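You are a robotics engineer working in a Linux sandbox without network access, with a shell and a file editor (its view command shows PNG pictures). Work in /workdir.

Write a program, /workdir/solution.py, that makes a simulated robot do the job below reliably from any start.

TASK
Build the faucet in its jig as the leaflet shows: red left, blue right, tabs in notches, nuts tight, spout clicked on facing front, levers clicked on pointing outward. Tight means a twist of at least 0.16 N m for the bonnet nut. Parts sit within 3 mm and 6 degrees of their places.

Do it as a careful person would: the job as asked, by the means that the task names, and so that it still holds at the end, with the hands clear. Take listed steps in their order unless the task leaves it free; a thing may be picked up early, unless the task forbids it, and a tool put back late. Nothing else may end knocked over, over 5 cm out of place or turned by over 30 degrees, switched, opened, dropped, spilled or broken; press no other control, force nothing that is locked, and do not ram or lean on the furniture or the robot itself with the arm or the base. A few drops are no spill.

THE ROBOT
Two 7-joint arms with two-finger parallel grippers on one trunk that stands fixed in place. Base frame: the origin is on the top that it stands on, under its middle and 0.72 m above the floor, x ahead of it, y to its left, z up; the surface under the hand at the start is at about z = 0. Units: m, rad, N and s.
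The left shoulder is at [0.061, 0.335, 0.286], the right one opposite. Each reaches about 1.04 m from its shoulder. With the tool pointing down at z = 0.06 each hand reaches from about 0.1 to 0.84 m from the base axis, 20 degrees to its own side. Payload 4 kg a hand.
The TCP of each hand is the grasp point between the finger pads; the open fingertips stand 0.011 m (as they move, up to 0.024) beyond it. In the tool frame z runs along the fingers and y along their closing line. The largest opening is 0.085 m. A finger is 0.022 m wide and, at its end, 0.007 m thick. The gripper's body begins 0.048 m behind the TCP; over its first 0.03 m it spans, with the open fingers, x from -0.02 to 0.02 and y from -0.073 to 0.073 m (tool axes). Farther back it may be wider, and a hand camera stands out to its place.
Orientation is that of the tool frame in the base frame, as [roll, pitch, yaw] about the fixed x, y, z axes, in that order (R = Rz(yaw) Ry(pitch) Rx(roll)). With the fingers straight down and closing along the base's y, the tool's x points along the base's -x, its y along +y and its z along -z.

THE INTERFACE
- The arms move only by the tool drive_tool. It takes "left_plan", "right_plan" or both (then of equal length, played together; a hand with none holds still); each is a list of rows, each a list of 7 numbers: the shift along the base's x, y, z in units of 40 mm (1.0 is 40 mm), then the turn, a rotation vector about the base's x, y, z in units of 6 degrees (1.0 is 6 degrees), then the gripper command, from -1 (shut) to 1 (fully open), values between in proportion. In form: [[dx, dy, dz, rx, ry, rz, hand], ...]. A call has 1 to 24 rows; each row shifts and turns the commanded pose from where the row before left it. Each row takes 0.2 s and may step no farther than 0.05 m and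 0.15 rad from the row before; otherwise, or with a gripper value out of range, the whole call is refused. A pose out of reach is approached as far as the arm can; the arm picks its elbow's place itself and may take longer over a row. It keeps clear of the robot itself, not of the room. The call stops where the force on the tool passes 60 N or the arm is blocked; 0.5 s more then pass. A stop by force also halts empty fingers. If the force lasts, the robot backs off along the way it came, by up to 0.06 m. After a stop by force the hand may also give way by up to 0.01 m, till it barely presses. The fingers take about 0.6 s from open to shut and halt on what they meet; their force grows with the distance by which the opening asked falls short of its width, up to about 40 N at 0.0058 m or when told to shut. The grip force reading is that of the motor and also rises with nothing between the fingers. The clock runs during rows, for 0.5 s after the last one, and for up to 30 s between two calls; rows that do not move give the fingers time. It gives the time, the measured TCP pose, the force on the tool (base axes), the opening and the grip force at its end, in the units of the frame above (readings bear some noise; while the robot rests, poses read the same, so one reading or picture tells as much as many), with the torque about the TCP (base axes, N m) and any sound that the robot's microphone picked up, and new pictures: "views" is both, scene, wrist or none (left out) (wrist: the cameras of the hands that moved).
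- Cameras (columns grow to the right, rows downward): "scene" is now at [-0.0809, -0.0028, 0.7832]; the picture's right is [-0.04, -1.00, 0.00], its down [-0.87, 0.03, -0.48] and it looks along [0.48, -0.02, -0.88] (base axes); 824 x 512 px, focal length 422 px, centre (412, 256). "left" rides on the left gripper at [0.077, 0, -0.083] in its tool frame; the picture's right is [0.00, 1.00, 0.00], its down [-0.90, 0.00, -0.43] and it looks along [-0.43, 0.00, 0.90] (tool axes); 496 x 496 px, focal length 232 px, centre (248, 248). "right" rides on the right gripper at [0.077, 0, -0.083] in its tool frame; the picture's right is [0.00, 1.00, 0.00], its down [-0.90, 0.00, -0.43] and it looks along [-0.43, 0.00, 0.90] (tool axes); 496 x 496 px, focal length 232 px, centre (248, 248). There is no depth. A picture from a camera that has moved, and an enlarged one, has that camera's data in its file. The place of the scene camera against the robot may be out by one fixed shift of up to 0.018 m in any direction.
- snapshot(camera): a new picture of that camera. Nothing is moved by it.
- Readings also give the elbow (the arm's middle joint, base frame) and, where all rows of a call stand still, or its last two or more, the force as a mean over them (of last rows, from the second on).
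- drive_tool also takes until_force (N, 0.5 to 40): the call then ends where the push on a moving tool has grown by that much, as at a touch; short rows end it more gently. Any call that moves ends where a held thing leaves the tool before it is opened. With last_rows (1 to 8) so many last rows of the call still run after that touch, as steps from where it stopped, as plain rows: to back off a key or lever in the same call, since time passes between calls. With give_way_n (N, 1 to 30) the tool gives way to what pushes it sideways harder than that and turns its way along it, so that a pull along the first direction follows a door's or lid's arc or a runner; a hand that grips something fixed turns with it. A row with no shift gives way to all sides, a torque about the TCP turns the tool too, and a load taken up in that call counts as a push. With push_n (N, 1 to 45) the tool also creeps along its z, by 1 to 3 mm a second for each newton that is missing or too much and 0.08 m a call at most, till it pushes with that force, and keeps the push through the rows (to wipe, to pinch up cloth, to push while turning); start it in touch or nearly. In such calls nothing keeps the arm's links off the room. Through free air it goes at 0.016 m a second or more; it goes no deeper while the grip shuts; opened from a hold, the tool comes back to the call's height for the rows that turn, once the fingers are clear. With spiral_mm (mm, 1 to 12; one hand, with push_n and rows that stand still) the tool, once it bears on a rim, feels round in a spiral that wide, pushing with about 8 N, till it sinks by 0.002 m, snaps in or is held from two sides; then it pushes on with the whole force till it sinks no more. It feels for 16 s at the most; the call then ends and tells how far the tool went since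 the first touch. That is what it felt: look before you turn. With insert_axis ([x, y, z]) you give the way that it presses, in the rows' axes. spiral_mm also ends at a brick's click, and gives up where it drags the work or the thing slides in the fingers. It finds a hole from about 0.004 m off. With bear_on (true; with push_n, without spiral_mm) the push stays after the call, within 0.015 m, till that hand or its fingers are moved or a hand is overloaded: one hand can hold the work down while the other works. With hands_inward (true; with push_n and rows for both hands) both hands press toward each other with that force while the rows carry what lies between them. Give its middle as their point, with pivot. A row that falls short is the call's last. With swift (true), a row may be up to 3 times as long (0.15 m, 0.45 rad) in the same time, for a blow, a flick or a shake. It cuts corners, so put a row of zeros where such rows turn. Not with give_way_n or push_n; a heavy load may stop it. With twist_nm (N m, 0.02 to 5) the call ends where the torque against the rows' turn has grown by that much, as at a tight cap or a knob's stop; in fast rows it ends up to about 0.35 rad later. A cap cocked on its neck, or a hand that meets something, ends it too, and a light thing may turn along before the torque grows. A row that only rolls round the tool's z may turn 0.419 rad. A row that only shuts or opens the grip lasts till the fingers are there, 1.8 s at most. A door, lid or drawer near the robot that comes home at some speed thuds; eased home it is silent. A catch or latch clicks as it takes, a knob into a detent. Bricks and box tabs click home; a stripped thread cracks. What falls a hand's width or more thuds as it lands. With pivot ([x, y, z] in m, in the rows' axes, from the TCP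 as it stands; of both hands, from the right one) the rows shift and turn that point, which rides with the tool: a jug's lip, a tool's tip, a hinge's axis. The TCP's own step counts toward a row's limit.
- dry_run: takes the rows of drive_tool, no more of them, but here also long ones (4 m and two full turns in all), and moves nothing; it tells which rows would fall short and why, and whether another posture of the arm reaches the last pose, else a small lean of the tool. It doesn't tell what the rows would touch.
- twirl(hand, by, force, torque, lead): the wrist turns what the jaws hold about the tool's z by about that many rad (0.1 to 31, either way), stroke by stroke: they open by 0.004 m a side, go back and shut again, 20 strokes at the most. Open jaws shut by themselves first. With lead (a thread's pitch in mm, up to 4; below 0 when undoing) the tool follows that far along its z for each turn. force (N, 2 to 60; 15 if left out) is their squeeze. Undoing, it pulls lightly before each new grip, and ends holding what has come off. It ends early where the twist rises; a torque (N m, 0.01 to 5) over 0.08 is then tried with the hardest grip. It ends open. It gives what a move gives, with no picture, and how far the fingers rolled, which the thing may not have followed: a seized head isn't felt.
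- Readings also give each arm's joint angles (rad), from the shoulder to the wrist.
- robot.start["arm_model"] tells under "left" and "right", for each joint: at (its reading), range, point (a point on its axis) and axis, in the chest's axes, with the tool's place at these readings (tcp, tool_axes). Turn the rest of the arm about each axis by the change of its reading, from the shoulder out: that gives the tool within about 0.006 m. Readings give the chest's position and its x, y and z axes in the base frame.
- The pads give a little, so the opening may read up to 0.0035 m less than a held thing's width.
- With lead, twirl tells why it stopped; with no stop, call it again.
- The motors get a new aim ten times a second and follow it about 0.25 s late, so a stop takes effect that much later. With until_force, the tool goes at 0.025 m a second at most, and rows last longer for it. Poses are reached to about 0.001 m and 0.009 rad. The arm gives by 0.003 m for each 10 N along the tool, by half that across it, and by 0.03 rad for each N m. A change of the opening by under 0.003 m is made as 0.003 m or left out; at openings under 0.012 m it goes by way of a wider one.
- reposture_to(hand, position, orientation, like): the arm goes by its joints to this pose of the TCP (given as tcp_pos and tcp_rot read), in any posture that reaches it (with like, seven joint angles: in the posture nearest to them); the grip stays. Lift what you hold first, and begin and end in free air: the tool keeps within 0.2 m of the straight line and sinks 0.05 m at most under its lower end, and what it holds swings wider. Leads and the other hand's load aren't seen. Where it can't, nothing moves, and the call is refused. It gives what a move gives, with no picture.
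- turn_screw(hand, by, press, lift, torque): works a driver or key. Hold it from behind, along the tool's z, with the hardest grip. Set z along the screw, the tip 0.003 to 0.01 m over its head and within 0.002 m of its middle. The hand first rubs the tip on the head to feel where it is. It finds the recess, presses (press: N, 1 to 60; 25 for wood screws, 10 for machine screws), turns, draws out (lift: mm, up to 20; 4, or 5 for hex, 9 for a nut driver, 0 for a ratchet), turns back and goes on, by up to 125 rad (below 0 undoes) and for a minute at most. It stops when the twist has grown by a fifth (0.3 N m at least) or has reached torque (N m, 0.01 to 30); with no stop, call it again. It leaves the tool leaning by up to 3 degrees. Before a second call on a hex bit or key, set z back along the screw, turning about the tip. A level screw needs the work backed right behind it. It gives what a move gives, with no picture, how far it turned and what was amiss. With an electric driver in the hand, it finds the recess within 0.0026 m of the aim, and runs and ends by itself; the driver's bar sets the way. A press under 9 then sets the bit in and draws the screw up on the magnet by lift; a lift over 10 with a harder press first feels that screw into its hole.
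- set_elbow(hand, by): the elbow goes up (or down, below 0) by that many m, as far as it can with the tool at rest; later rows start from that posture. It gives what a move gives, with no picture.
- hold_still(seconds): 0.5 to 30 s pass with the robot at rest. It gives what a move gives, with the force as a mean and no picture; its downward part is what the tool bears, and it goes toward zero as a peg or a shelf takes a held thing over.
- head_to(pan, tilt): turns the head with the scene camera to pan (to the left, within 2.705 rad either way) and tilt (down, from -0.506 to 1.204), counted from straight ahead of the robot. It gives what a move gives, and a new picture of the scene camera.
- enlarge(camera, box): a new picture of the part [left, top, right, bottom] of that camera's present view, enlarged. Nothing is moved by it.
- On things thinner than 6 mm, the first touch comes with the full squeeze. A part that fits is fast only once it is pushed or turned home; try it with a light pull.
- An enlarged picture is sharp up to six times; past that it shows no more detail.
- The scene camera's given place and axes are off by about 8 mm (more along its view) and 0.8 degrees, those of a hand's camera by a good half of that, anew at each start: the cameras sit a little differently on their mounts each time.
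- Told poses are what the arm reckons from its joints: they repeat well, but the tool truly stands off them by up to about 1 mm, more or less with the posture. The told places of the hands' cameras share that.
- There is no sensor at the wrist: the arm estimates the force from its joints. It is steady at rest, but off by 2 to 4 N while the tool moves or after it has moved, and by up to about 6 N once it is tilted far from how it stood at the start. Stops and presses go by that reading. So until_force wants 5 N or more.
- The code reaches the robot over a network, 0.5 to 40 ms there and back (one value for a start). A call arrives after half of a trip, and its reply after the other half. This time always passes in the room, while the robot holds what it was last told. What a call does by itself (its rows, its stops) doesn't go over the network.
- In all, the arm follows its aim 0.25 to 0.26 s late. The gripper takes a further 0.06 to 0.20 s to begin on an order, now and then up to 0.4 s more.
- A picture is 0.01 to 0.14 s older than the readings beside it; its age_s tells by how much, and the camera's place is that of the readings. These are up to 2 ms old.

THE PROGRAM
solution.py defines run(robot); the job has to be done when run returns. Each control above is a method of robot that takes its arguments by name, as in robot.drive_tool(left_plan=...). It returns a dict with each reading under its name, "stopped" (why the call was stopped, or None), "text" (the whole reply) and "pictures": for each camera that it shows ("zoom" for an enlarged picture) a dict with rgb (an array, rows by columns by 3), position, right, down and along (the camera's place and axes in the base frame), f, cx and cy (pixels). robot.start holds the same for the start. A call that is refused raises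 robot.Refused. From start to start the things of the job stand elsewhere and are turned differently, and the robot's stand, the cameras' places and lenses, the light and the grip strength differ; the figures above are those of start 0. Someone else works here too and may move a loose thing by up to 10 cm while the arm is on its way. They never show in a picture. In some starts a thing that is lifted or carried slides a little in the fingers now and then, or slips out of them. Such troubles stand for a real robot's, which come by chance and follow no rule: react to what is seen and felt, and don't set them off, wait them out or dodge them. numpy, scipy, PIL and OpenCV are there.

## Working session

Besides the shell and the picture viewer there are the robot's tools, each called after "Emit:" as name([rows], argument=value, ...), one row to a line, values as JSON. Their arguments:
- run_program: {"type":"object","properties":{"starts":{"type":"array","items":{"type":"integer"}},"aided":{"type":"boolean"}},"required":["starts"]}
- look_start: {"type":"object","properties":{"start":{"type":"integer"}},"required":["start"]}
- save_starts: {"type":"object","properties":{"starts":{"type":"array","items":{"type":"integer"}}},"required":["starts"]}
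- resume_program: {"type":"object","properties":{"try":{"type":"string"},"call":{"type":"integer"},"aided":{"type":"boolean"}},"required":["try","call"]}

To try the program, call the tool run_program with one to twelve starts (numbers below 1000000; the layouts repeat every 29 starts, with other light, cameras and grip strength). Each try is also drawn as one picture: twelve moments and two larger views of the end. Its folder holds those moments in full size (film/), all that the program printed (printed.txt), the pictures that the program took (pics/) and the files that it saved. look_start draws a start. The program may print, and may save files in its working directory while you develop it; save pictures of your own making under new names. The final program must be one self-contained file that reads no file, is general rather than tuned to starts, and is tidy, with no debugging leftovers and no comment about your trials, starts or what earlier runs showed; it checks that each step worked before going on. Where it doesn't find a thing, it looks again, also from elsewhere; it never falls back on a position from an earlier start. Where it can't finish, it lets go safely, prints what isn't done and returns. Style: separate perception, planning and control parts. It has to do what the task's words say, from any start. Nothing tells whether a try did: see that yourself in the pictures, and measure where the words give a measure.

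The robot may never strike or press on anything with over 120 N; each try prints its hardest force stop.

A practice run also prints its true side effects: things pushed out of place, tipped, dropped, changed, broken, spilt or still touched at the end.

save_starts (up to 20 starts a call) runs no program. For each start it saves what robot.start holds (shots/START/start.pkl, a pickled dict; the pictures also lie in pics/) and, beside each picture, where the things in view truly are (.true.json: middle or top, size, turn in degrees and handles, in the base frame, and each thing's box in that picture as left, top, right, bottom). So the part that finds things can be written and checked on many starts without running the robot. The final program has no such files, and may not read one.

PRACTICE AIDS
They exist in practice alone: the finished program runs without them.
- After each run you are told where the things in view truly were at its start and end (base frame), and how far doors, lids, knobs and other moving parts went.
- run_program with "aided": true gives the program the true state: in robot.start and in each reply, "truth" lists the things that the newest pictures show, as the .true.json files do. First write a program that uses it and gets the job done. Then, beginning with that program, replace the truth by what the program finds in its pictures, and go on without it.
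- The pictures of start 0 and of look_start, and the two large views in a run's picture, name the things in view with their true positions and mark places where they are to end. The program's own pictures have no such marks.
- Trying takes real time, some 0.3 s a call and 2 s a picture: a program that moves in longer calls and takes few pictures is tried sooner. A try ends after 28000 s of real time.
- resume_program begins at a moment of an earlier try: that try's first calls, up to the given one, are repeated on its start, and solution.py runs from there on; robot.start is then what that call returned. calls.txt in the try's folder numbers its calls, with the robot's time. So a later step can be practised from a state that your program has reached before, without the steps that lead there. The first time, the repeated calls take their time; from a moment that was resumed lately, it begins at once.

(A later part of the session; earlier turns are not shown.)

```bash
cd /workdir && sed -n 381,720p src/e_control.py
```

```text
                          key=lambda found: found[0])
        if share > least:
            part.pose = seen.pose
        return share > least

    def look_in_hand(self):
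        """Measure how the held part sits between the fingers, again if it has moved much; give the view.

        The hand's camera sees a long part end on, so the head's camera helps with it.
        """
        arm, part, head = self.arm, self.held, self.head_view
        for widening in (16, 28, 20):
            part.pose = before = arm.pose @ self.in_hand
            aim = apply(before, part.shape.middle * [0, 0, 0.8])
            views = [arm.look(aim, min(part.shape.radius, 55) + widening)]
            is_long = part.shape.high[2] > (100 if widening == 16 else 70)
            if is_long and in_sight(part.points[::5], head, [views[0].hand, arm.forearm]).mean() > 0.3:
                local = apply(inverse(head.pose), part.middle)
                picture = enlarged(self.robot, 'scene', head, local, part.shape.radius + 40)
                views.append(View(picture, head.lens, views[0].hand))
            share = fit_in_hand(part, views, self.width)
            if share > 0.6 * LEAST_QUALITY:
                self.in_hand = inverse(arm.pose) @ part.pose
            if share > LEAST_QUALITY and np.linalg.norm((part.pose - before)[:3, 3]) < 6:
                break
        return views[0]

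    # ---- handling --------------------------------------------------------------------

    def is_possible(self, part, transfer):
        """Whether the arm gets through a transfer, with a grip that has not failed before."""
        first, last = part.pose @ transfer.grasp.pose, transfer.goal @ transfer.grasp.pose
        for tool in self.failed_grips:
            change = inverse(tool) @ first
            if np.linalg.norm(change[:3, 3]) < 6 and np.linalg.norm(rotation_vector(change)) < 12:
                return False
        return self.arm.can_follow([first @ shift(z=-BACK_OFF), first, shift(z=60) @ first,
                                    shift(z=60) @ last, last, last @ shift(z=-BACK_OFF)])

    def take(self, part, transfer):
        """Grip a part, after a last look from just above. For a flat one the fingers feel for the floor."""
        arm, grasp, before, others = self.arm, transfer.grasp, part.pose, self.world.things(but=part)
        self.failed_grips.append(part.pose @ grasp.pose)
        part.misses += 1
        arm.grip(transfer.opening)
        self.travel(part.pose @ grasp.pose @ shift(z=-BACK_OFF))
        view = arm.look(part.middle, min(part.shape.radius, 60) + 14)
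        fit(part, [view], [1, 1, 0.3, 0.5, 0.5, 1.5], others, start=1.5)
        moved = np.linalg.norm((part.pose - before)[:3, 3])
        if moved > 3.5 or quality(part, [view], others) < 0.4 * LEAST_QUALITY:
            part.pose = before
            raise Setback('the part is no longer where it was')
        tool, tips = part.pose @ grasp.pose, [0, 0, fingertip(grasp.width)]
        self.check(arm.settle(tool @ shift(z=-BACK_OFF), tips, 1.0), 'the hand was stopped above the part')
        flat = np.ptp(part.points[:, 2]) < 15 and 0 < apply(tool, tips)[2] - part.points[:, 2].min() < 4
        stopped = arm.advance((BACK_OFF + 7 * flat) * tool[:3, 2], 9)
        if stopped and (inverse(arm.pose) @ tool)[2, 3] > 2.5 + 2 * flat:
            arm.move(tool @ shift(z=-BACK_OFF), 12)
            raise Setback('the fingers met something on their way to the part')
        if flat and stopped:
            arm.move(arm.pose @ shift(z=fingertip(arm.opening) - fingertip(grasp.width)))
        else:
            arm.settle(tool, tips, 0.8)
        arm.grip(0)
        if not grasp.width - 4 < arm.opening < grasp.width + 2:
            self.withdraw(transfer.opening)
            raise Setback('the fingers did not close on the part')
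        self.failed_grips.pop()
        self.held, self.width, part.misses = part, grasp.width, 0
        self.in_hand = shift(*(inverse(arm.pose) @ tool)[:3, 3] * [1, 0, 1]) @ inverse(grasp.pose)

    def lift(self, height):
        start = to_pose(self.arm.aim)
        for rise, step in ((min(height, 12), 4), (height, 12)):
            self.check(self.arm.move(shift(z=rise) @ start, step), 'the part could not be lifted')

    def hold_at(self, pose):
        """Bring the held part to a pose."""
        stopped = self.arm.settle(pose @ inverse(self.in_hand), self.in_hand[:3, 3], 0.55)
        self.check(stopped, 'the part was stopped')

    def set_down(self, goal, release):
        """Put the held part down in a free spot."""
        part = self.held
        self.travel(shift(z=25) @ goal @ inverse(self.in_hand))
        self.look_in_hand()
        self.hold_at(shift(z=8) @ goal)
        self.check_hold(self.arm.advance([0, 0, -9.5], 5, step=2))
        self.withdraw(release)
        part.staged = True

    def height_over(self, place):
        return place.error(self.world, self.arm.pose @ self.in_hand)[1]

    def push_on(self, place):
        """Lower the held part on to its place till it meets resistance."""
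        self.check_hold(self.arm.advance([0, 0, -self.height_over(place) - 2], 6, step=4))

    def carry(self, place, transfer):
        """Bring the held part upright over its place; give the transfer, which is new if the part swung."""
        for _ in range(3):
            self.travel(shift(z=place.entry + 12) @ transfer.goal @ inverse(self.in_hand))
            self.look_in_hand()
            if lean(self.arm.pose @ self.in_hand) < 10:
                return transfer
            grasp = Grasp(self.held.shape, inverse(self.in_hand) @ shift(y=self.in_hand[1, 3]), self.width, 0)
            transfer = plan_onward(self.world, self.arm.reach, self.held, place, grasp)
            if transfer is None:
                break
        raise Setback('the part has swung too far between the fingers')

    def insert(self, place, turned):
        """Put the held part on its place, turned by that much; feel for the way if it lands on a rim."""
        for attempt in range(4):
            home = place.nearest(self.world, self.arm.pose @ self.in_hand)
            self.hold_at(shift(z=place.entry + 4) @ home @ turn(z=turned))
            self.push_on(place)
            if self.height_over(place) > place.engaged:
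                self.look_in_hand()
            if self.height_over(place) > place.engaged and attempt > 0:
                self.arm.feel_for_hole()
                self.push_on(place)
            if self.height_over(place) <= place.engaged:
                return
            self.lift(place.entry + 5 - self.height_over(place))
            refit_body(self.world, [self.look_in_hand()])
        raise Setback('the part does not go on to its place')

    def screw_tight(self):
        """Turn the held nut till the twist rises; tell whether it did."""
        for _ in range(4):
            stopped = self.arm.twirl(by=31, force=15, torque=NUT_TORQUE, lead=1.5)
            if stopped:
                return 'rose to the torque' in stopped
        return False

    def drive_home(self, place, release):
        """Push or screw the held part home, and let go of it.

        Under a hard push a part slides between the pads, till the fingertips or the palm bear on it.
        """
        arm, part = self.arm, self.held
        if place.finish == 'screw':
            part.fast = self.screw_tight()
            self.in_hand = inverse(arm.pose) @ place.nearest(self.world, part.pose)
        elif place.push and angle_between(arm.pose[:3, 2], -UP) < 15:
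            arm.bear_down(place.push, self.height_over(place) + (12 if place.finish == 'click' else 2))
        self.withdraw(release)

    def press(self, part, place):
        """Turn a part right under the shut fingertips, and press it on till it clicks."""
        arm = self.arm
        tool = plan_touch(self.world, arm.reach, part)
        arm.grip(0)
        self.travel(shift(z=15) @ tool)
        arm.settle(shift(z=6) @ tool, [0, 0, fingertip(0)], 0.8)
        arm.advance([0, 0, -10], 6, step=3)
        turned, touching = place.error(self.world, part.pose)[3], shift(z=-2) @ to_pose(arm.aim)
        if abs(turned) > 1.5:
            arm.move(touching)
            arm.move(touching @ turn(z=turned))
        arm.bear_down(50, place.engaged + 3)
        arm.move(shift(z=25) @ tool, 10)

    def rework(self, part, place):
        """Take hold of a part that is on its place, turn it right and drive it home.

        A nut that has gone tight short of home sits askew, and is undone first.
        """
        goal = place.nearest(self.world, part.pose)
        transfer = plan_transfer(self.world, self.arm.reach, part, grasps(part, 0), lambda grasp: [(0, goal)],
                                 functools.partial(self.is_possible, part))
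        if transfer is None:
            self.failed_grips = []
            raise Setback('the fingers cannot get at the part')
        self.take(part, transfer)
        if place.finish == 'screw' and part.fast:
            part.fast = False
            self.arm.twirl(by=-8, force=30, lead=-1.5)
            return self.withdraw(transfer.release)
        self.hold_at(shift(z=max(self.height_over(place), 0) + 0.5) @ goal)
        self.push_on(place)
        self.drive_home(place, transfer.release)

    def make_room(self, part):
        """Move the loose part that is nearest to another one out of its way, or else that one itself."""
        world = self.world
        gaps = {other: other.distance(part.points, 70.0).min() for other in world.loose
                if other is not part and other.kind.steadiness and not other.staged}
        other = min(gaps, key=gaps.get, default=None)
        if other and gaps[other] < 70 and self.inspect(other):
            transfer = plan_standing(world, self.arm.reach, other, functools.partial(self.is_possible, other))
            other.staged = True
            if transfer:
                self.take(other, transfer)
                self.lift(LIFT)
                return self.set_down(transfer.goal, transfer.release)
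        push = plan_push(world, self.arm.reach, part)
        if push:
            self.push_along(part, *push)

    def push_along(self, part, tool, stroke):
        """Set the shut fingertips down behind a part, and push it gently."""
        arm = self.arm
        arm.grip(0)
        self.travel(tool @ shift(z=-BACK_OFF))
        arm.settle(tool @ shift(z=-BACK_OFF), [0, 0, fingertip(0)], 1.0)
        if arm.advance(BACK_OFF * tool[:3, 2], 9):
            arm.move(shift(z=1) @ arm.pose)
        if np.linalg.norm((arm.pose - tool)[:3, 3]) < 4:
            arm.advance(stroke, 9)
            part.pose = shift(*(arm.pose - tool)[:2, 3]) @ part.pose
        arm.move(to_pose(arm.aim) @ shift(z=-BACK_OFF), 12)

    # ---- the steps -------------------------------------------------------------------

    def fetch(self, place):
        """Move a loose part one move nearer to a place; give the part if it is on that place now."""
        world = self.world
        if place.kind in self.missing():
            self.survey(place)
        home = apply(world.body.pose, place.home[:3, 3])
        part = min((part for part in world.loose if part.kind is place.kind),
                   key=lambda part: np.linalg.norm(part.middle - home) / (1 + 3 * part.staged))
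        if part.misses > 2 or not self.inspect(part):
            world.loose.remove(part)
            world.phantoms.append(part)
            raise Setback('the part is not where it was expected')
        if place.holds(world, part.pose):
            return part
        allowed = functools.partial(self.is_possible, part)
        transfer, mounts = plan_step(world, self.arm.reach, part, place, allowed)
        if transfer is None:
            self.failed_grips = []
            self.make_room(part)
            raise Setback('the fingers cannot get at the part')
        self.take(part, transfer)
        part.fast = False
        self.lift(LIFT)
        if not mounts:
            self.set_down(transfer.goal, transfer.release)
            return None
        transfer = self.carry(place, transfer)
        self.insert(place, place.error(world, transfer.goal)[3])
        self.drive_home(place, transfer.release)
        return part

    def fill(self, place):
        """Get a part home at a place, and see that it is."""
        world, part = self.world, None
        for _ in range(ATTEMPTS):
            clicks = self.arm.clicks
            try:
                if part is None:
                    part = self.fetch(place)
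                elif place.finish == 'click' and not place.push and abs(place.error(world, part.pose)[3]) < 4:
                    self.press(part, place)
                else:
                    self.rework(part, place)
                if part is None:
                    continue
                part.fast |= place.finish == 'press' or place.finish == 'click' and self.arm.clicks > clicks
                if not self.examine(part, place, place.engaged):
                    raise Setback('the part is not to be seen at its place')
                if not place.holds(world, part.pose):
                    part = None
                elif place.is_met(world, part.pose) and (part.fast or not place.finish):
                    world.loose.remove(part)
                    world.mounted.append(part)
                    part.pose, self.filled[place] = place.nearest(world, part.pose), part
                    return
            except self.setbacks as setback:
                print(f'{place.name}: {setback}')
                self.make_safe()
                part = None
        raise Impasse(f'the {place.name} could not be fitted')

    def make_safe(self):
        """Put down what the hand holds, and get the hand into free air."""
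        arm, world, part = self.arm, self.world, self.held
        if part:
            part.pose = arm.pose @ self.in_hand
            goal = world.resting(part.shape, placed(part.pose, 0), free_spots(world, arm.reach, part)[0])
            try:
                self.lift(LIFT)
                self.set_down(goal, self.width + 12)
            except self.setbacks:
                if self.held:
                    arm.advance([0, 0, -arm.pose[2, 3]], 6)
                    self.withdraw(self.width + 8)
        elif min(Obstacles(world, world.things()).hand_room(arm.pose, arm.opening)) < Obstacles.AMPLE:
            arm.move(to_pose(arm.aim) @ shift(z=-BACK_OFF), 12)

    def review(self, place):
        """See that a part is still right after the later steps; if it is not, fit it again."""
        world, part = self.world, self.filled[place]
        for _ in range(2):
            if self.examine(part, place, place.engaged) and place.is_met(world, part.pose):
                return
        world.mounted.remove(part)
        world.loose.append(self.filled.pop(place))
        self.fill(place)

    def build(self):
        self.find_kit()
        self.learn_kit()
        if self.missing():
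            self.survey(self.places[0])
        for place in self.places:
            self.fill(place)
        for place in self.places[-4:-1]:
            self.review(place)

    def finish(self):
        """Take the hand clear, and tell what is not done."""
        for step in (self.make_safe, self.arm.park) if self.arm else ():
            with contextlib.suppress(*self.setbacks):
                step()
        left = [place.name for place in self.places if place not in self.filled]
        print('Not fitted: ' + ', '.join(left) if left else 'The faucet is built.')


def run(robot):
    builder = Builder(robot)
    try:
        builder.build()
    except Exception as trouble:
        print(f'Giving up: {trouble}')
    builder.finish()
```

View /workdir/runs/036_start1032/film.png

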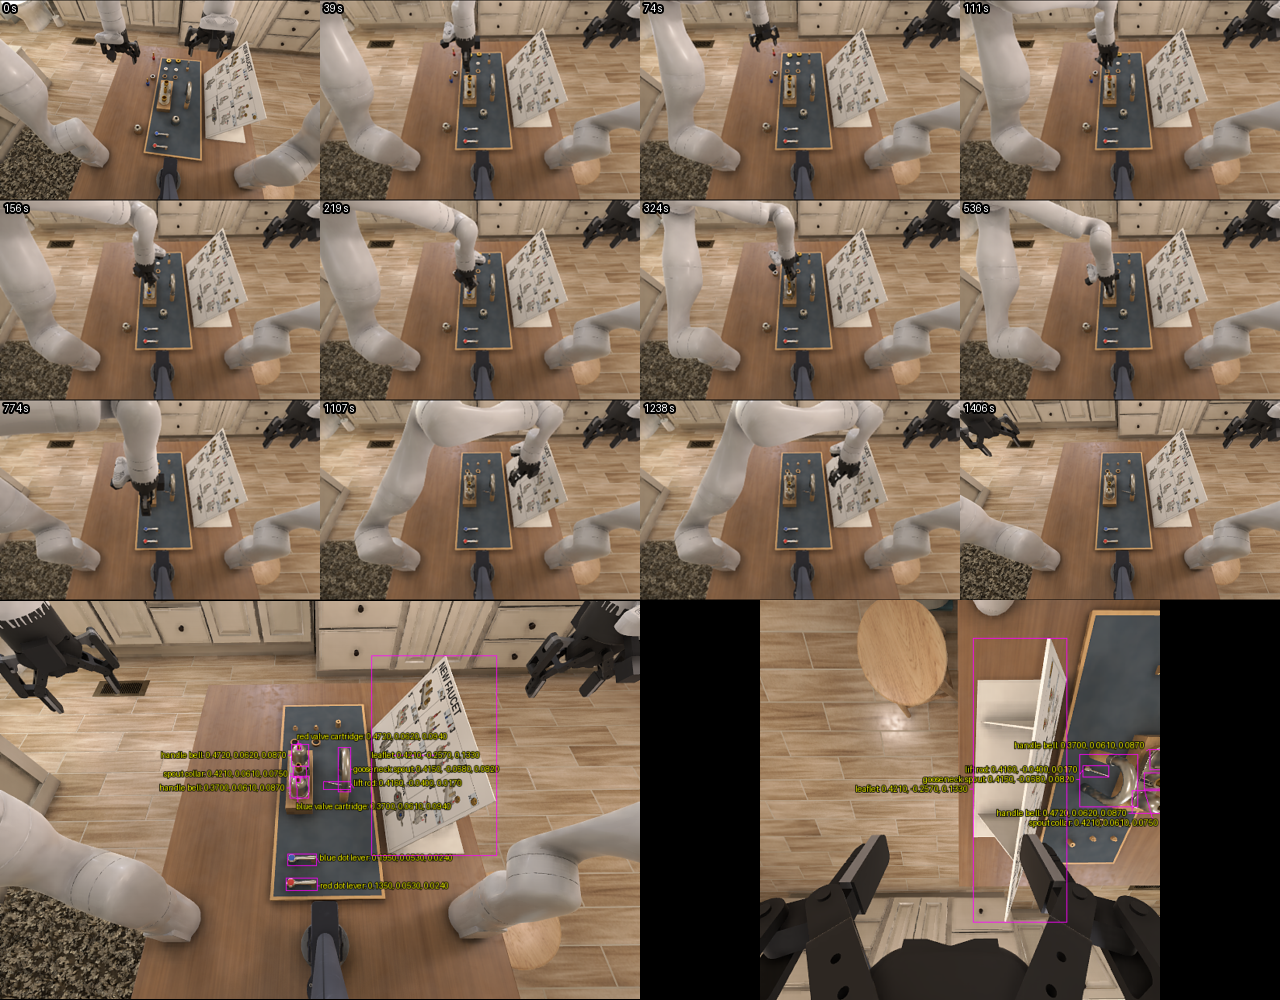

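View /workdir/runs/036_start1025/film.png

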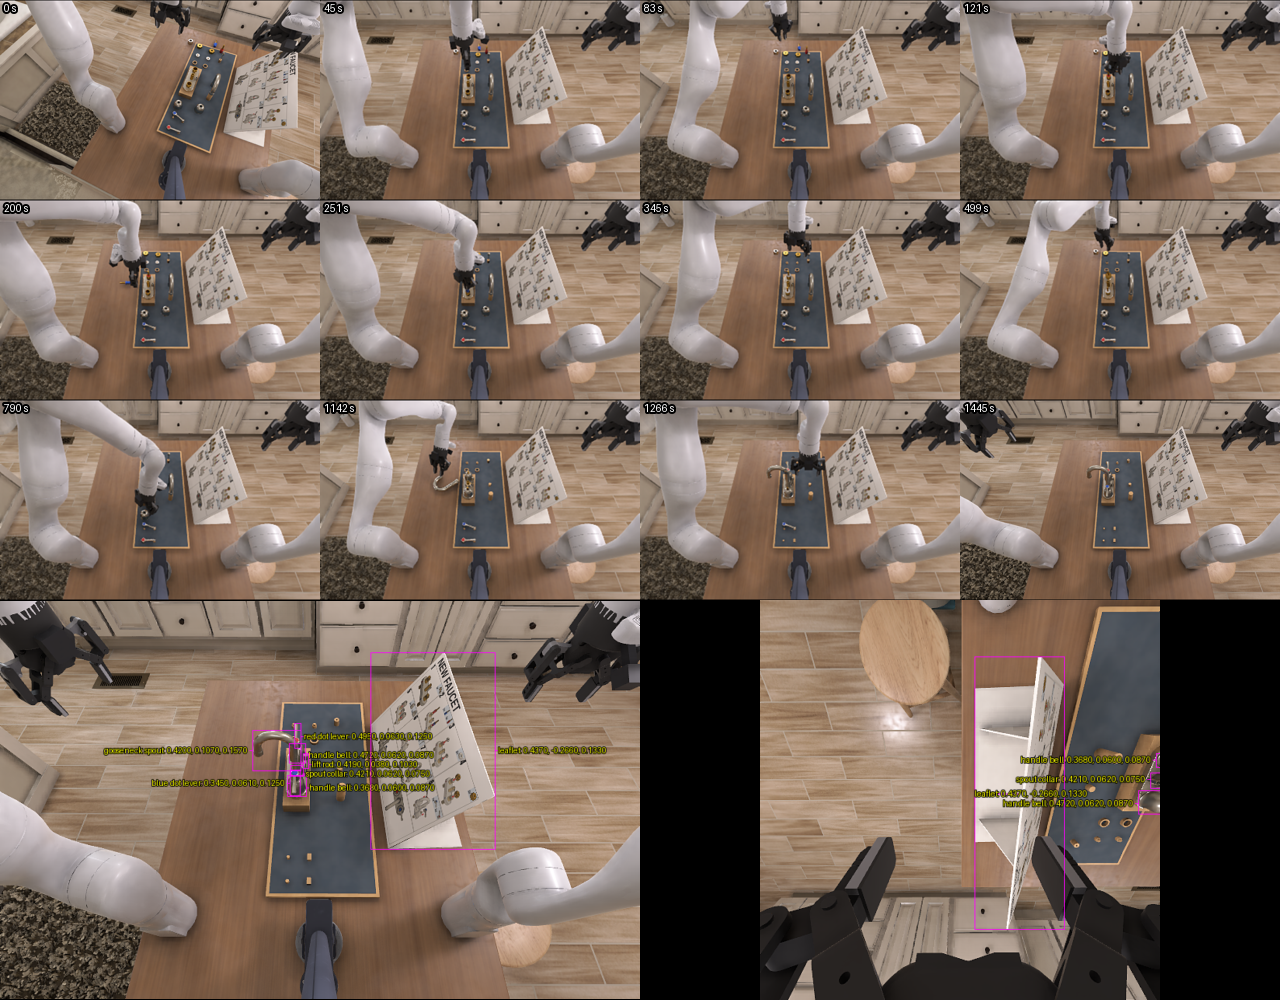

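```bash
cd /workdir && sed -n 300,355p src/d_planning.py; cat t/t_rod2.py; cat t/t_push.py; cat tail.py; cat dev.py; cat lg.sh; tail -5 runs/036_start1032/calls.txt
```

```text
        yield grasp.cost + reach.strain(part.pose @ grasp.pose) + 2 * guess, None
        taking, opening = access_at(part.pose, grasp)
        taking += grasp.cost
        yield taking + guess, None
        best = Transfer(grasp, opening, None, 0, np.inf)
        goals = [(cost + reach.strain(goal @ grasp.pose), cost, goal) for cost, goal in goals_for(grasp)]
        for least, cost, goal in sorted(goals, key=lambda item: item[0]):
            if taking + least + guess >= best.cost:
                break
            yield taking + least + guess, None
            leaving, release = access_at(shift(z=2 - min(part.kind.waists[0].tip, 0)) @ goal, grasp)
            if taking + cost + leaving < best.cost:
                best = Transfer(grasp, opening, goal, release, taking + cost + leaving)
        yield best.cost, best

    queue = sorted((grasp.cost + 2 * guess, k, stages(grasp), None) for k, grasp in enumerate(options))
    refusals = 0
    while queue and queue[0][0] < np.inf and refusals < 20:
        _, index, estimates, transfer = heapq.heappop(queue)
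        if transfer is None:
            cost, transfer = next(estimates)
            heapq.heappush(queue, (cost, index, estimates, transfer))
        elif allowed(transfer):
            return transfer
        else:
            refusals += 1
    return None


def free_spots(world, reach, part, count=3):
    """Places on the mat or the table near it with most room round them."""
    rows = -215, -60, -20, 20, 60
    spots = apply(world.board.pose, [(x, y, 0) for x in range(-240, 241, 30) for y in rows])
    others = [thing.points for thing in world.things(but=part) if thing is not world.leaflet]
    others = np.concatenate(others)[:, :2]
    costs = [-min(np.linalg.norm(others - spot[:2], axis=1).min(), 90)
             + abs(np.linalg.norm(spot[:2] - reach.shoulder[:2]) - 430) / 6 for spot in spots]
    chosen = []
    for spot in spots[np.argsort(costs)]:
        if len(chosen) < count and all(np.linalg.norm(spot - other) > 80 for other in chosen):
            chosen.append(spot)
    return chosen


def letting_go(world, grasp, attitude, leeway, spots):
    """Goals from which a held part settles in an attitude, at spots given as (cost, place, spin).

    To spare the hand a steep tilt, the part may be askew by the leeway and a little off the floor.
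    """
    axis = (attitude @ grasp.pose)[:3, 2]
    askew = np.clip(angle_between(axis, -UP) - 48, 0, leeway)
    pose = placed(turn(*unit(np.cross(axis, -UP)) * askew) @ attitude, 0)
    pose[:3, 3] = -np.r_[apply(pose, grasp.shape.middle)[:2], apply(pose, grasp.shape.points)[:, 2].min()]
    hand = apply(pose @ grasp.pose, hand_points(round(grasp.width + 6))[0])
    drop = np.clip(-hand[:, 2].min(), 0, leeway / 4)
    return [(cost + askew / 8 + drop / 2, shift(*place[:2], world.floor(place) + drop) @ turn(z=spin) @ pose)
from t_poses import *
s,idx={'0':(130,[346,348,350,352,356]),'1':(139,[148,150,152,154])}[sys.argv[1]]
L=looks(f'032_start{s}')
for i in idx:
    z=L[i+1];w=lworld(z);part=[p for p in w.loose if p.kind.name=='rod'][0];R=lreach(z,s)
    # undo the push's shift: re-measure
    views=[lview(L[i-1]),lview(L[i])];part.pose=[p for n,p in L[i]['loose'] if n=='rod'][0];measure(w,part,views)
    print(s,i,apply(inverse(w.body.pose),part.middle),heading(part.pose[:3,2]),lean(part.pose),flush=True)
    for k in range(3):
        t0=time.time();tr,m=plan_step(w,R,part,PL['lift rod']);print('   ->',tr and desc(part,tr,m),'%.0fs'%(time.time()-t0),flush=True)
        if tr: break
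        p=plan_push(w,R,part);print('   push',p and (R.state(p[0]),p[1]@w.body.pose[:3,:3]),flush=True)
        if not p: break
        part.pose=shift(*p[1])@part.pose
from t_poses import *
N=['104_rod','108_rod','128_rod','122_nut','110_cartridge','112_cartridge','121_ring']
for n in N[int(sys.argv[1])::2]:
    z,pl,s=D['031_'+n];w=lworld(z);part=w.loose[-1];R=lreach(z,s)
    for k in range(3):
        t0=time.time();p=plan_push(w,R,part)
        print(n,apply(inverse(w.body.pose),part.middle),p and (R.state(p[0]),p[1]@w.body.pose[:3,:3]),'%.0fs'%(time.time()-t0),flush=True)
        if not p: break
        part.pose=shift(*p[1])@part.pose;tr,m=plan_step(w,R,part,PL[pl]);print('   ->',tr and desc(part,tr,m),flush=True)
        if tr: break


# ---- dev tail ----
import pickle, time, sys, os, traceback
np.set_printoptions(precision=1, suppress=True, linewidth=200)
_D = dict(depth=0, calls=0, looks=[], truth=None, b=None, t0=time.time(), wait=0.0, f=None, marks=[])
_NAME = {'red cartridge':'red valve cartridge','blue cartridge':'blue valve cartridge','ring':'packing ring','nut':'bonnet nut','bell':'handle bell','collar':'spout collar','rod':'lift rod','spout':'gooseneck spout','red lever':'red dot lever','blue lever':'blue dot lever'}
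_YAW0 = {'red cartridge':90,'blue cartridge':90,'spout':-90,'red lever':180}
def _log(*a):
    if _D['f'] is None: _D['f'] = open('log.txt', 'w')
    _D['f'].write('%4d ' % _D['calls'] + ' ' * _D['depth'] + ' '.join(str(round(x, 2)) if isinstance(x, (float, np.floating)) else str(x) for x in a) + '\n'); _D['f'].flush()
def _pp(p): return np.r_[p[:3, 3], lean(p), heading(p[:3, 0])]
def _terr(part, pose=None):
    T = [t for t in _D['truth'] or [] if t['name'] == _NAME[part.kind.name]]
    if not T: return ''
    p = Thing(part.shape, part.pose if pose is None else pose); n = part.kind.name
    t = min(T, key=lambda t: np.linalg.norm(np.array(t['centre']) * 1000 - p.middle))
    per = {'nut':60,'cartridge':180,'lever':360,'spout':360}.get(n.split()[-1])
    yaw = wrap(heading(p.pose[:3, 0]) - t['yaw'] - _YAW0.get(n, 0), per) if per and t['tilt'] < 45 else 0
    return 'ERR' + str(np.r_[p.middle - np.array(t['centre']) * 1000, lean(p.pose) - t['tilt'], yaw])
class _Proxy:
    def __init__(s, r): s._r = r; s.start = r.start; s.Refused = r.Refused; _D['truth'] = r.start.get('truth')
    def __getattr__(s, n):
        f = getattr(s._r, n)
        def call(**k):
            t = time.time(); _D['calls'] += 1
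            try: r = f(**k)
            except Exception as e: _log('REFUSED', n, e); raise
            _D['wait'] += time.time() - t
            if r.get('pictures') and 'truth' in r: _D['truth'] = r['truth']
            if n == 'dry_run': _log('dry_run', r['text'][:300].replace('\n', ' | '))
            elif n != 'enlarge':
                if n == 'drive_tool' and sys._getframe(2).f_code.co_name == 'grip' and sys._getframe(3).f_code.co_name == 'take': _log('grip', r[_D['b'].arm.hand + '_opening'] * 1000)
                h = k.get('hand') or ('left' if 'left_plan' in k else 'right')
                b = _D['b']
                if b and b.arm and h == b.arm.hand:
                    el = np.array(r[h + '_elbow']) * 1000; P = shift(*np.array(r[h + '_tcp_pos']) * 1000); P[:3, :3] = Rotation.from_euler('xyz', r[h + '_tcp_rot']).as_matrix(); sw = b.arm.reach.swivel(P, el)
                    if n == 'set_elbow': _log('ELBOW set from', _D.get('sw'), 'to', sw, el, 'moved', (P - b.arm.pose)[:3, 3])
                    _D['sw'] = sw
                    _D.setdefault('q', []).append((_D['calls'], n, P, np.degrees(r[h + '_joint angles']), sw, el))
                    if el[0] < _D.get('elx', -60) - 15: _D['elx'] = el[0]; _log('ELBOW back', el, sw, P[:3, 3])
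                ex = [l for l in r['text'].splitlines() if l.startswith('heard') or 'reach' in l or 'felt' in l or 'note' in l]
                if n != 'set_elbow' and (r.get('stopped') or ex or len(k) > 1):
                    _log('.', n, {a: b for a, b in k.items() if 'plan' not in a and a not in ('hand', 'insert_axis')}, 't', r['time_s'], np.array(r[h + '_tcp_pos']) * 1000, 'F', np.array(r[h + '_ft_force']), 'w', r[h + '_opening'] * 1000, str(r.get('stopped'))[:70], [e[:150] for e in ex] or '')
            return r
        return call
def _wrap(owner, name, before=None, after=None):
    f = getattr(owner, name) if owner else globals()[name]
    def g(*a, **k):
        if before: _log(name, *before(*a, **k))
        _D['depth'] += bool(before); t = time.process_time()
        try: r = f(*a, **k)
        except Setback as e:
            if not getattr(e, 'seen', 0): e.seen = 1; _log('SETBACK', name, e)
            raise
        except Exception as e:
            if not getattr(e, 'seen', 0): e.seen = 1; _log('CRASH', traceback.format_exc()[-1500:])
            raise
        finally: _D['depth'] -= bool(before)
        if after:
            x = after(r, *a, **k)
            if x is not None: _log('<' + name, *x, '(%.1fs)' % (time.process_time() - t) if time.process_time() - t > 1 else '')
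        return r
    setattr(owner, name, g) if owner else globals().__setitem__(name, g)
def _snap(b):
    w = b.world
    return dict(board=w.board.pose.copy(), body=w.body.pose.copy(), loose=[(p.kind.name, p.pose.copy()) for p in w.loose], mounted=[(p.kind.name, p.pose.copy()) for p in w.mounted],
                held=b.held and (b.held.kind.name, b.in_hand.copy()), offset=b.arm.lens.offset.copy(), gains=b.arm.lens.gains.copy(), hand=b.arm.hand, filled=[p.name for p in b.filled], calls=_D['calls'])
def _look(v, arm, *a, **k):
    tag = [f.name for f in traceback.extract_stack() if f.name not in ('g', '_look')][-4:]
    _D['looks'].append(dict(png=cv2.imencode('.png', v.rgb, [16, 1])[1], told=v.told, focal=v.focal, centre=v.centre, tool=arm.pose, opening=arm.opening, tag=tag, truth=_D['truth'], **_snap(_D['b'])))
    return [len(_D['looks']) - 1, arm.state]
_wrap(Arm, 'look', after=_look)
_init = Builder.__init__
def _binit(s, r): _init(s, r); _D['b'] = s
Builder.__init__ = _binit
def _mark(b, place): _D['marks'].append(_snap(b)); return [place.name, '=' * 20, 't', b.arm.reply['time_s'], 'cpu', time.process_time(), 'wait', _D['wait']]
_wrap(Builder, 'fill', before=_mark)
for _n in ('survey', 'inspect', 'examine', 'take', 'set_down', 'carry', 'insert', 'drive_home', 'press', 'rework', 'make_safe', 'learn_kit', 'review', 'make_room', 'push_along', 'look_on', 'build', 'finish'):
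    if hasattr(Builder, _n): _wrap(Builder, _n, before=lambda *a, **k: [])
_wrap(Builder, 'take', after=lambda r, b, p, t: ['opening', b.arm.opening, 'of', t.grasp.width])
_wrap(Builder, 'examine', after=lambda r, b, p, pl, *a: [r, "off place", np.array(pl.error(b.world, p.pose)), 'fast', p.fast, _terr(p)])
_wrap(Builder, 'push_on', after=lambda r, b, pl, *a: ['at', np.array(pl.error(b.world, b.arm.pose @ b.in_hand))])
_wrap(Builder, 'hold_at', after=lambda r, b, pose: ['miss', (b.arm.pose @ b.in_hand - pose)[:3, 3], rotation_vector(b.arm.pose @ b.in_hand @ inverse(pose))])
_wrap(None, "locate", after=lambda r, w, kind, views, *a, **k: [kind.name, r[0], *([_pp(r[1].pose), _terr(r[1])] if r[1] else [])])
_wrap(None, 'sift', before=lambda w, k, v, p, *a: [k.name, p])
_wrap(None, 'plan_push', after=lambda r, w, reach, p: [r and reach.state(r[0]), r and r[1], _pp(p.pose)])
_wrap(None, 'find_board', after=lambda r, w, *a: [r, _pp(w.board.pose)])
_wrap(None, 'calibrate', after=lambda r, w, c, *a: [r, _pp(w.body.pose), _pp(w.board.pose), c[0].lens.offset[:3, 3], rotation_vector(c[0].lens.offset)])
_wrap(None, 'align_lens', after=lambda r, w, v, *a: [v.lens.offset[:3, 3], rotation_vector(v.lens.offset)])
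_wrap(None, 'refit_body', after=lambda r, w, *a, **k: [r, _pp(w.body.pose)])
_wrap(None, 'spot_parts', before=lambda *a, **k: [], after=lambda r, *a, **k: [[p.kind.name for p in r]])
_wrap(None, 'quality', after=lambda r, p, *a, **k: [r, _pp(p.pose), _terr(p) if isinstance(p, Part) else ''] if sys._getframe(2).f_code.co_name != 'fit_in_hand' else None)
def _fih(r, p, v, *a):
    c = inverse(v[0].hand.pose) @ p.pose @ inverse(_D['b'].in_hand); o = _D['b'].in_hand[:3, 3]
    _D.setdefault('head', []).extend((len(_D['looks']) - 1, cv2.imencode('.png', h.rgb)[1], h.told, h.focal, h.centre, h.lens.offset) for h in v[1:])
    return [len(v), r, 'change', apply(c, o) - o, rotation_vector(c), _terr(p)]
_wrap(None, 'fit_in_hand', after=_fih)
def _ps(r, w, reach, p, *a):
    t = r[0]
    return ['mounts', r[1], 'cost', t.cost, 'w', t.grasp.width, 'lean', lean(t.goal), 'open', t.opening, t.release, reach.state(p.pose @ t.grasp.pose), reach.state(t.goal @ t.grasp.pose)] if t else ['NONE']
_wrap(Arm, 'take_easy_posture', before=lambda a: [a.joints.round(), a.state], after=lambda r, a: [r, a.joints.round(), a.state])
_wrap(None, 'plan_step', after=_ps)
_wrap(None, 'plan_route', after=lambda r, *a: None if r is not None else ['NONE', a[2], a[3]])
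_mv = Arm.move
def _move(arm, pose, *a, **k):
    if sys._getframe(1).f_code.co_name == 'bear_down':
        r = _mv(arm, pose, *a, **k); _log('bear aim', arm.aim[:3], 'at', arm.pose[:3, 3], 'F', arm.force, r or ''); return r
    if sys._getframe(1).f_code.co_name != 'settle': return _mv(arm, pose, *a, **k)
    p0, a0 = arm.pose, to_pose(arm.aim); r = _mv(arm, pose, *a, **k); p1 = arm.pose
    _log('settle asked', (pose - a0)[:3, 3].round(1), rotation_vector(pose @ inverse(a0)), 'got', (p1 - p0)[:3, 3], rotation_vector(p1 @ inverse(p0)), 'lag', (p1 - pose)[:3, 3], rotation_vector(p1 @ inverse(pose)))
    return r
Arm.move = _move
_ch = Builder.check_hold
def _check_hold(b, stopped):
    try: _ch(b, stopped)
    except Setback: _log('SLIP at', b.arm.state, 'in', [f.name for f in traceback.extract_stack() if f.name != 'g'][-5:-1]); raise
Builder.check_hold = _check_hold
_run = run
def run(robot):
    try:
        if os.path.exists('/workdir/hook.py'): exec(open('/workdir/hook.py').read(), globals())
        _run(_Proxy(robot))
    except Exception: _log(traceback.format_exc()); print(traceback.format_exc()[-600:])
    finally:
        import resource; _log('RSS', resource.getrusage(0).ru_maxrss // 1024)
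        _log('END cpu', time.process_time(), 'wait', _D['wait'], 'real', time.time() - _D['t0'])
        pickle.dump(dict(looks=_D['looks'], marks=_D['marks'], q=_D.get('q'), head=_D.get('head')), open('looks.pkl', 'wb'))
import sys,pickle,time;sys.path.insert(0,'/workdir')
from faucet import *
from show import sheet
np.set_printoptions(precision=2,suppress=True,linewidth=170)
def load(run): return pickle.load(open(f'/workdir/runs/{run}/rec.pkl','rb'))
def mkview(z,lens):
    hand=None
    if 'tp' in z:
        T=np.eye(4);T[:3,:3]=z['tR'];T[:3,3]=z['tp']*1000;hand=Thing(gripper_shape(round(z.get('opening',.085)*1000)),T)
    return View(z,lens,hand)
def overlay(view,things,blockers=(),S=1,col=(0,255,0),crop=None):
    im=cv2.resize(view.rgb,None,fx=S,fy=S,interpolation=cv2.INTER_CUBIC)
    for t in things:
        o=Outline(t,view,[b for b in blockers if b is not t],count=int(500*S))
        for u in view.project(apply(t.pose,o.points)):
            cv2.circle(im,tuple(np.round(((u+.5)*S-.5)*16).astype(int)),8,col,-1,cv2.LINE_AA,4)
    if crop is not None:
        u=(view.project(crop[0])*S).astype(int);h=int(crop[1]/view.pixel_size(crop[0])*S)
        im=np.pad(im,((h,h),(h,h),(0,0)))[max(u[1],0):u[1]+2*h,max(u[0],0):u[0]+2*h]
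    return im
KINDS=make_kinds()
NAME={'red valve cartridge':'red cartridge','blue valve cartridge':'blue cartridge','packing ring':'ring','bonnet nut':'nut','handle bell':'bell','spout collar':'collar','lift rod':'rod','gooseneck spout':'spout','red dot lever':'red lever','blue dot lever':'blue lever'}
YAW0={'red cartridge':90,'blue cartridge':90,'spout':-90,'red lever':180}
def terr(name,thing,t):
    per={'nut':60,'cartridge':180,'lever':360,'spout':360}.get(name.split()[-1]);tilt=angle_between(thing.pose[:3,2],UP)
    yaw=wrap(heading(thing.pose[:3,0])-t['yaw']-YAW0.get(name,0),per) if per and t['tilt']<45 else 0
    return np.r_[thing.middle-np.array(t['centre'])*1000,tilt-t['tilt'],yaw]
def tpose(name,t):
    P=turn(z=t['yaw']+YAW0.get(name,0));return placed(P,np.array(t['centre'])*1000-apply(P,KINDS[name].shape.middle))
def gains(views,board):
    c=[]
    for v in views:
        P=apply(board.pose,np.array(list(itertools.product(range(-300,301,20),range(-120,121,20),[12.]))));P=P[v.covers(P)]
        c.append(sample(v.rgb,v.project(P)[None])[0])
    c=np.concatenate(c).astype(float);m=np.median(c/c.mean(1,keepdims=True),0);return (1/m).astype('f4'),np.median(c,0)
import glob
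def looks(run):
    d=glob.glob(f'/workdir/runs/{run}*')[0];return pickle.load(open(d+'/looks.pkl','rb'))['looks']
def lview(z,like=None):
    like=like or z
    v=View.__new__(View);v.rgb=cv2.imdecode(z['png'],1);v.told,v.focal,v.centre=z['told'],z['focal'],z['centre']
    v.lens=Lens();v.lens.offset,v.lens.gains=like['offset'],like['gains'];v.hand=Thing(gripper_shape(round(z['opening'])),z['tool']);return v
def lworld(z):
    w=World();w.put_board(z['board']);w.body.pose=z['body']
    w.loose=[Part(KINDS[n],p) for n,p in z['loose']];w.mounted=[Part(KINDS[n],p) for n,p in z['mounted']];return w
def held(z): return Part(KINDS[z['held'][0]],z['tool']@z['held'][1])
def lreach(z,s=1): return Reach(pickle.load(open(f'/workdir/shots/{s%29}/start.pkl','rb')),z['hand'])
def truth_of(z,name,near):
    T=[t for t in z['truth'] if NAME.get(t['name'])==name];return min(T,key=lambda t:np.linalg.norm(np.array(t['centre'])*1000-near))
#!/bin/bash
# lg.sh run from-pattern [lines] : compact log
f=$(ls -d /workdir/runs/$1*|head -1)/log.txt
grep -v "settle a\|dry_run every\|refit_body${LOOKS:+XX}" $f | { [ -n "$LOOKS" ] && cat || grep -v "<look"; } | sed 's/stopped in row [0-9]* ([a-z]* hand): //; s/the force on the tool changed by.*/TOUCH/; s/drive_tool //; s/  */ /g; s/\[ /[/g' | cut -c1-170 | sed -n "/$2/,\$p" | head -${3:-60}
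490 1368.6 s enlarge
491 1370.5 s drive_tool
492 1370.5 s enlarge
493 1402.7 s drive_tool
494 1406.0 s drive_tool
```

```bash
cd /workdir && ls runs/036_start1032/pics | tail -8; cat mont.py; cat t/t_poses.py; nproc; free -g; sed -n 150,295p src/b_shapes.py
```

```text
537_zoom.json
537_zoom.png
539_zoom.json
539_zoom.png
541_zoom.json
541_zoom.png
543_zoom.json
543_zoom.png
import sys,glob
from PIL import Image, ImageDraw
import numpy as np
def mont(files,out,cols=3,size=None,crop=None):
    ims=[Image.open(f).convert('RGB') for f in files]
    if crop: ims=[i.crop(crop) for i in ims]
    if size: ims=[i.resize((size,int(i.height*size/i.width)),Image.LANCZOS) for i in ims]
    w=max(i.width for i in ims);h=max(i.height for i in ims)
    M=Image.new('RGB',(w*cols,h*((len(ims)+cols-1)//cols)))
    for k,(i,f) in enumerate(zip(ims,files)):
        ImageDraw.Draw(i).text((3,3),f.split('/')[-1][:-4],fill=(255,255,0))
        M.paste(i,(w*(k%cols),h*(k//cols)))
    M.save(out)
if __name__=='__main__':
    mont(sys.argv[3:],'/workdir/v/m.png',int(sys.argv[1]),int(sys.argv[2]) or None)
from dev import *
PL={p.name:p for p in leaflet_places(KINDS)}
D={**pickle.load(open('t/poses0.pkl','rb')),**pickle.load(open('t/poses1.pkl','rb'))}
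def desc(part,tr,m): return f" {'M' if m else 'S'}{tr.cost:.0f}/w{tr.grasp.width:.1f}/t{angle_between((part.pose@tr.grasp.pose)[:3,2],-UP):.0f}>{angle_between((tr.goal@tr.grasp.pose)[:3,2],-UP):.0f}/l{lean(tr.goal):.0f}/g{(tr.opening-tr.grasp.width)/2:.0f},{(tr.release-tr.grasp.width)/2:.0f}"
if __name__=='__main__':
  for n in sorted(D)[int(sys.argv[1])::2]:
    z,pl,s=D[n];w=lworld(z);part=w.loose[-1];t0=time.time();tr,m=plan_step(w,lreach(z,s),part,PL[pl])
    print(n,tr and desc(part,tr,m)+' turned %.0f'%PL[pl].error(w,tr.goal)[3],'%.0fs'%(time.time()-t0),flush=True)
2
               total        used        free      shared  buff/cache   available
Mem:               3           0           3           0           0           3
Swap:              0           0           0

def attitudes(*families):
    """Rotations from (tilt, headings of the tilt, spins about the part's own axis)."""
    return [turn(z=lean) @ turn(y=tilt) @ turn(z=spin)
            for tilt, leans, spins in families for lean in leans for spin in spins]


@dataclass
class Waist:
    """A length of an axis of a part by which the fingers can take it."""
    low: float
    high: float
    width: float
    tip: float                    # where on the axis the fingertips should end
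    spins: dict = None            # the turns of the hand about the axis that suit, with their costs; else any
    crosswise: np.ndarray = None  # its frame, where that is not the part's own
    mounts: bool = True           # whether the part can be put on its place by it


@dataclass(eq=False)
class Kind:
    """What is known of a kind of part before it is seen."""
    name: str
    shape: Shape
    colour: int                  # the material that gives it away
    waists: list
    rests: list                  # the attitudes that it commonly rests in
    tumbles: list                # further attitudes that it may have after a fall
    spins: tuple = (0,)          # turns about its axis in which it looks different
    pitch: float = 20            # how far the hand may lean from its axis in mounting it
    steadiness: float = 24       # how far askew it may be let go and still settle upright; 0: it can't stand
    reversible: bool = False     # whether it is the same upside down

    @property
    def holders(self):
        return HOLDERS.get(self.name.split()[-1], [])


def make_kinds():
    upright, inverted = (0, [0], [0]), (180, [0], [0])
    flats = Waist(1, 15, 31, 4, dict.fromkeys(around(6) + 30, 0))
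    corners = Waist(1, 15, 35.2, 4, dict.fromkeys(around(6), 3), mounts=False)
    riser = [Waist(40, 82, 20.8, 68, {0: 0, 180: 1.5}), Waist(36, 72, 20.8, 44, dict.fromkeys(around(24), 3))]
    bends = [shift(45, 0, 82) @ turn(y=angle) @ shift(-44.6) for angle in (20, 55, 90, 125, 160)]
    arch = [Waist(-9, 9, 21.2, -9, dict.fromkeys(around(24), 3), bend, mounts=False) for bend in bends]
    shaft = [Waist(low, low + 20, 4.4, low, crosswise=np.eye(4), mounts=False) for low in (18, 36)]
    stem, barrel = Waist(28, 58, 8.8, 28.5), Waist(2, 19, 18, -2, crosswise=np.eye(4), mounts=False)
    hub = Waist(2, 20, 22.8, 5, {180: 0, 0: 1, 160: 1.5, -160: 1.5, 20: 2, -20: 2})
    arm = [Waist(low, low + 22, width, low, crosswise=LEVER_ARM, mounts=False)
           for low, width in ((14, 9.4), (26, 10.6), (37, 11.4))]
    kinds = [
        Kind('ring', ring_shape(), WHITE, [Waist(0, 4, 23.2, -2.5)],
             attitudes(upright),
             attitudes(*[(tilt, around(12), [0]) for tilt in (25, 50, 70)], (90, around(15, 180), [0])),
             pitch=10, steadiness=55, reversible=True),
        Kind('nut', nut_shape(), BRASS, [flats, corners],
             attitudes((0, [0], around(5, 60))),
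             attitudes((22, around(8), around(3, 60)), (90, around(18), [0]), (180, [0], around(5, 60))),
             (0, 30), pitch=0),
        Kind('bell', bell_shape(), STEEL, [Waist(7, 29, 44.2, 13)],
             attitudes(upright, (12, around(6), [0]), (22, around(12), [0])),
             attitudes((40, around(12), [0]), (94, around(24), [0]), inverted)),
        Kind('collar', collar_shape(), STEEL, [Waist(0, 9, 34, 2.5)],
             attitudes(upright, (17, around(6), [0]), (32, around(12), [0])),
             attitudes((90, around(24), [0]), (105, around(24), [0]), inverted)),
        Kind('rod', rod_shape(), STEEL, [Waist(63, 74, 13.6, 60), *shaft],
             attitudes(upright), attitudes((86, around(48), [0])), pitch=60, steadiness=0),
        Kind('spout', spout_shape(), STEEL, riser + arch,
             attitudes((0, [0], around(48))), attitudes((90, around(48), [90, -90]), (39, around(48), [0])),
             around(16), pitch=60, steadiness=0)]
    for name, colour in (('red', RED), ('blue', BLUE)):
        kinds += [
            Kind(name + ' cartridge', cartridge_shape(colour), colour, [stem, barrel],
                 attitudes((0, [0], around(12, 180)), (90, around(30), [55, 90, 125])),
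                 attitudes((15, around(8), around(4, 180)), (75, around(24), [90]), (105, around(24), [90])),
                 around(3, 180), pitch=10, steadiness=4),
            Kind(name + ' lever', lever_shape(colour), colour, [hub, *arm],
                 attitudes(*[(tilt, around(36), [0]) for tilt in (0, 15, 28)]),
                 attitudes((48, around(36), [75, -75]), (90, around(36), [85, -85]), (180, around(36), [0])),
                 around(16))]
    return {kind.name: kind for kind in kinds}


class Part(Thing):
    def __init__(self, kind, pose):
        super().__init__(kind.shape, pose)
        self.kind = kind
        self.fast = False            # it has been pressed in, clicked on or screwed tight
        self.staged = False          # it has been put down for a better grip
        self.misses = 0              # how often in a row the fingers have failed to take it


class World:
    """Where the things stand, as last seen."""

    def __init__(self):
        self.board, self.fixtures, self.leaflet, self.body, self.trunk = (
            Thing(shape(), np.eye(4))
            for shape in (board_shape, fixtures_shape, leaflet_shape, body_shape, trunk_shape))
        self.loose, self.mounted = [], []
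        self.phantoms = []           # parts that seemed to show from afar, but not from close by
        self.put_board(np.eye(4))

    def put_board(self, pose, with_body=True):
        self.board.pose = self.fixtures.pose = self.leaflet.pose = pose
        if with_body:
            self.body.pose = pose @ JIG

    def put_body(self, pose):
        change = pose @ inverse(self.body.pose)
        for thing in [self.body, *self.mounted]:
            thing.pose = change @ thing.pose

    def things(self, but=None):
        """All that stands on the table or the board."""
        things = [self.fixtures, self.body, self.leaflet, self.trunk, *self.mounted, *self.loose]
        return [thing for thing in things if thing is not but]

    def is_on_post(self, pose):
        """Whether a part in this pose would be on a seat, the spigot or the rod's guide."""
        foot = apply(inverse(self.body.pose), pose[:3, 3])
        posts = np.array([(-SEAT_X, 0), (SEAT_X, 0), (0, 0), (0, GUIDE_Y)])
        sideways = np.linalg.norm(posts - foot[:2], axis=1).min()
        return lean(pose) < 15 and foot[2] > DECK_TOP - 5 and sideways < 6

    def is_in_holder(self, part):
        local = inverse(self.board.pose) @ part.pose
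        return any(np.linalg.norm((local - holder)[:3, 3]) < 4 for holder in part.kind.holders)

    def is_over_jig(self, points):
        return (np.abs(apply(inverse(self.body.pose), points)[..., :2]) < JIG_HALF).all(-1)

    def floor(self, points, margin=1.0):
        """The height of the table or the board under these points."""
        local = apply(inverse(self.board.pose), points)
        return MAT_TOP * (np.abs(local[..., :2]) < BOARD_HALF + margin).all(-1)

    def sinking(self, thing, margin=1.0):
        """How far a thing reaches down into the floor."""
        points = thing.points
        return np.max(self.floor(points, margin) - points[:, 2])

    def resting(self, shape, attitude, place):
        """The pose of a shape in that attitude with its middle over a place, and standing on the floor."""
        pose = placed(attitude, np.r_[place[:2], 0] - attitude[:3, :3] @ shape.middle)
        return shift(z=self.sinking(Thing(shape, pose))) @ pose
```

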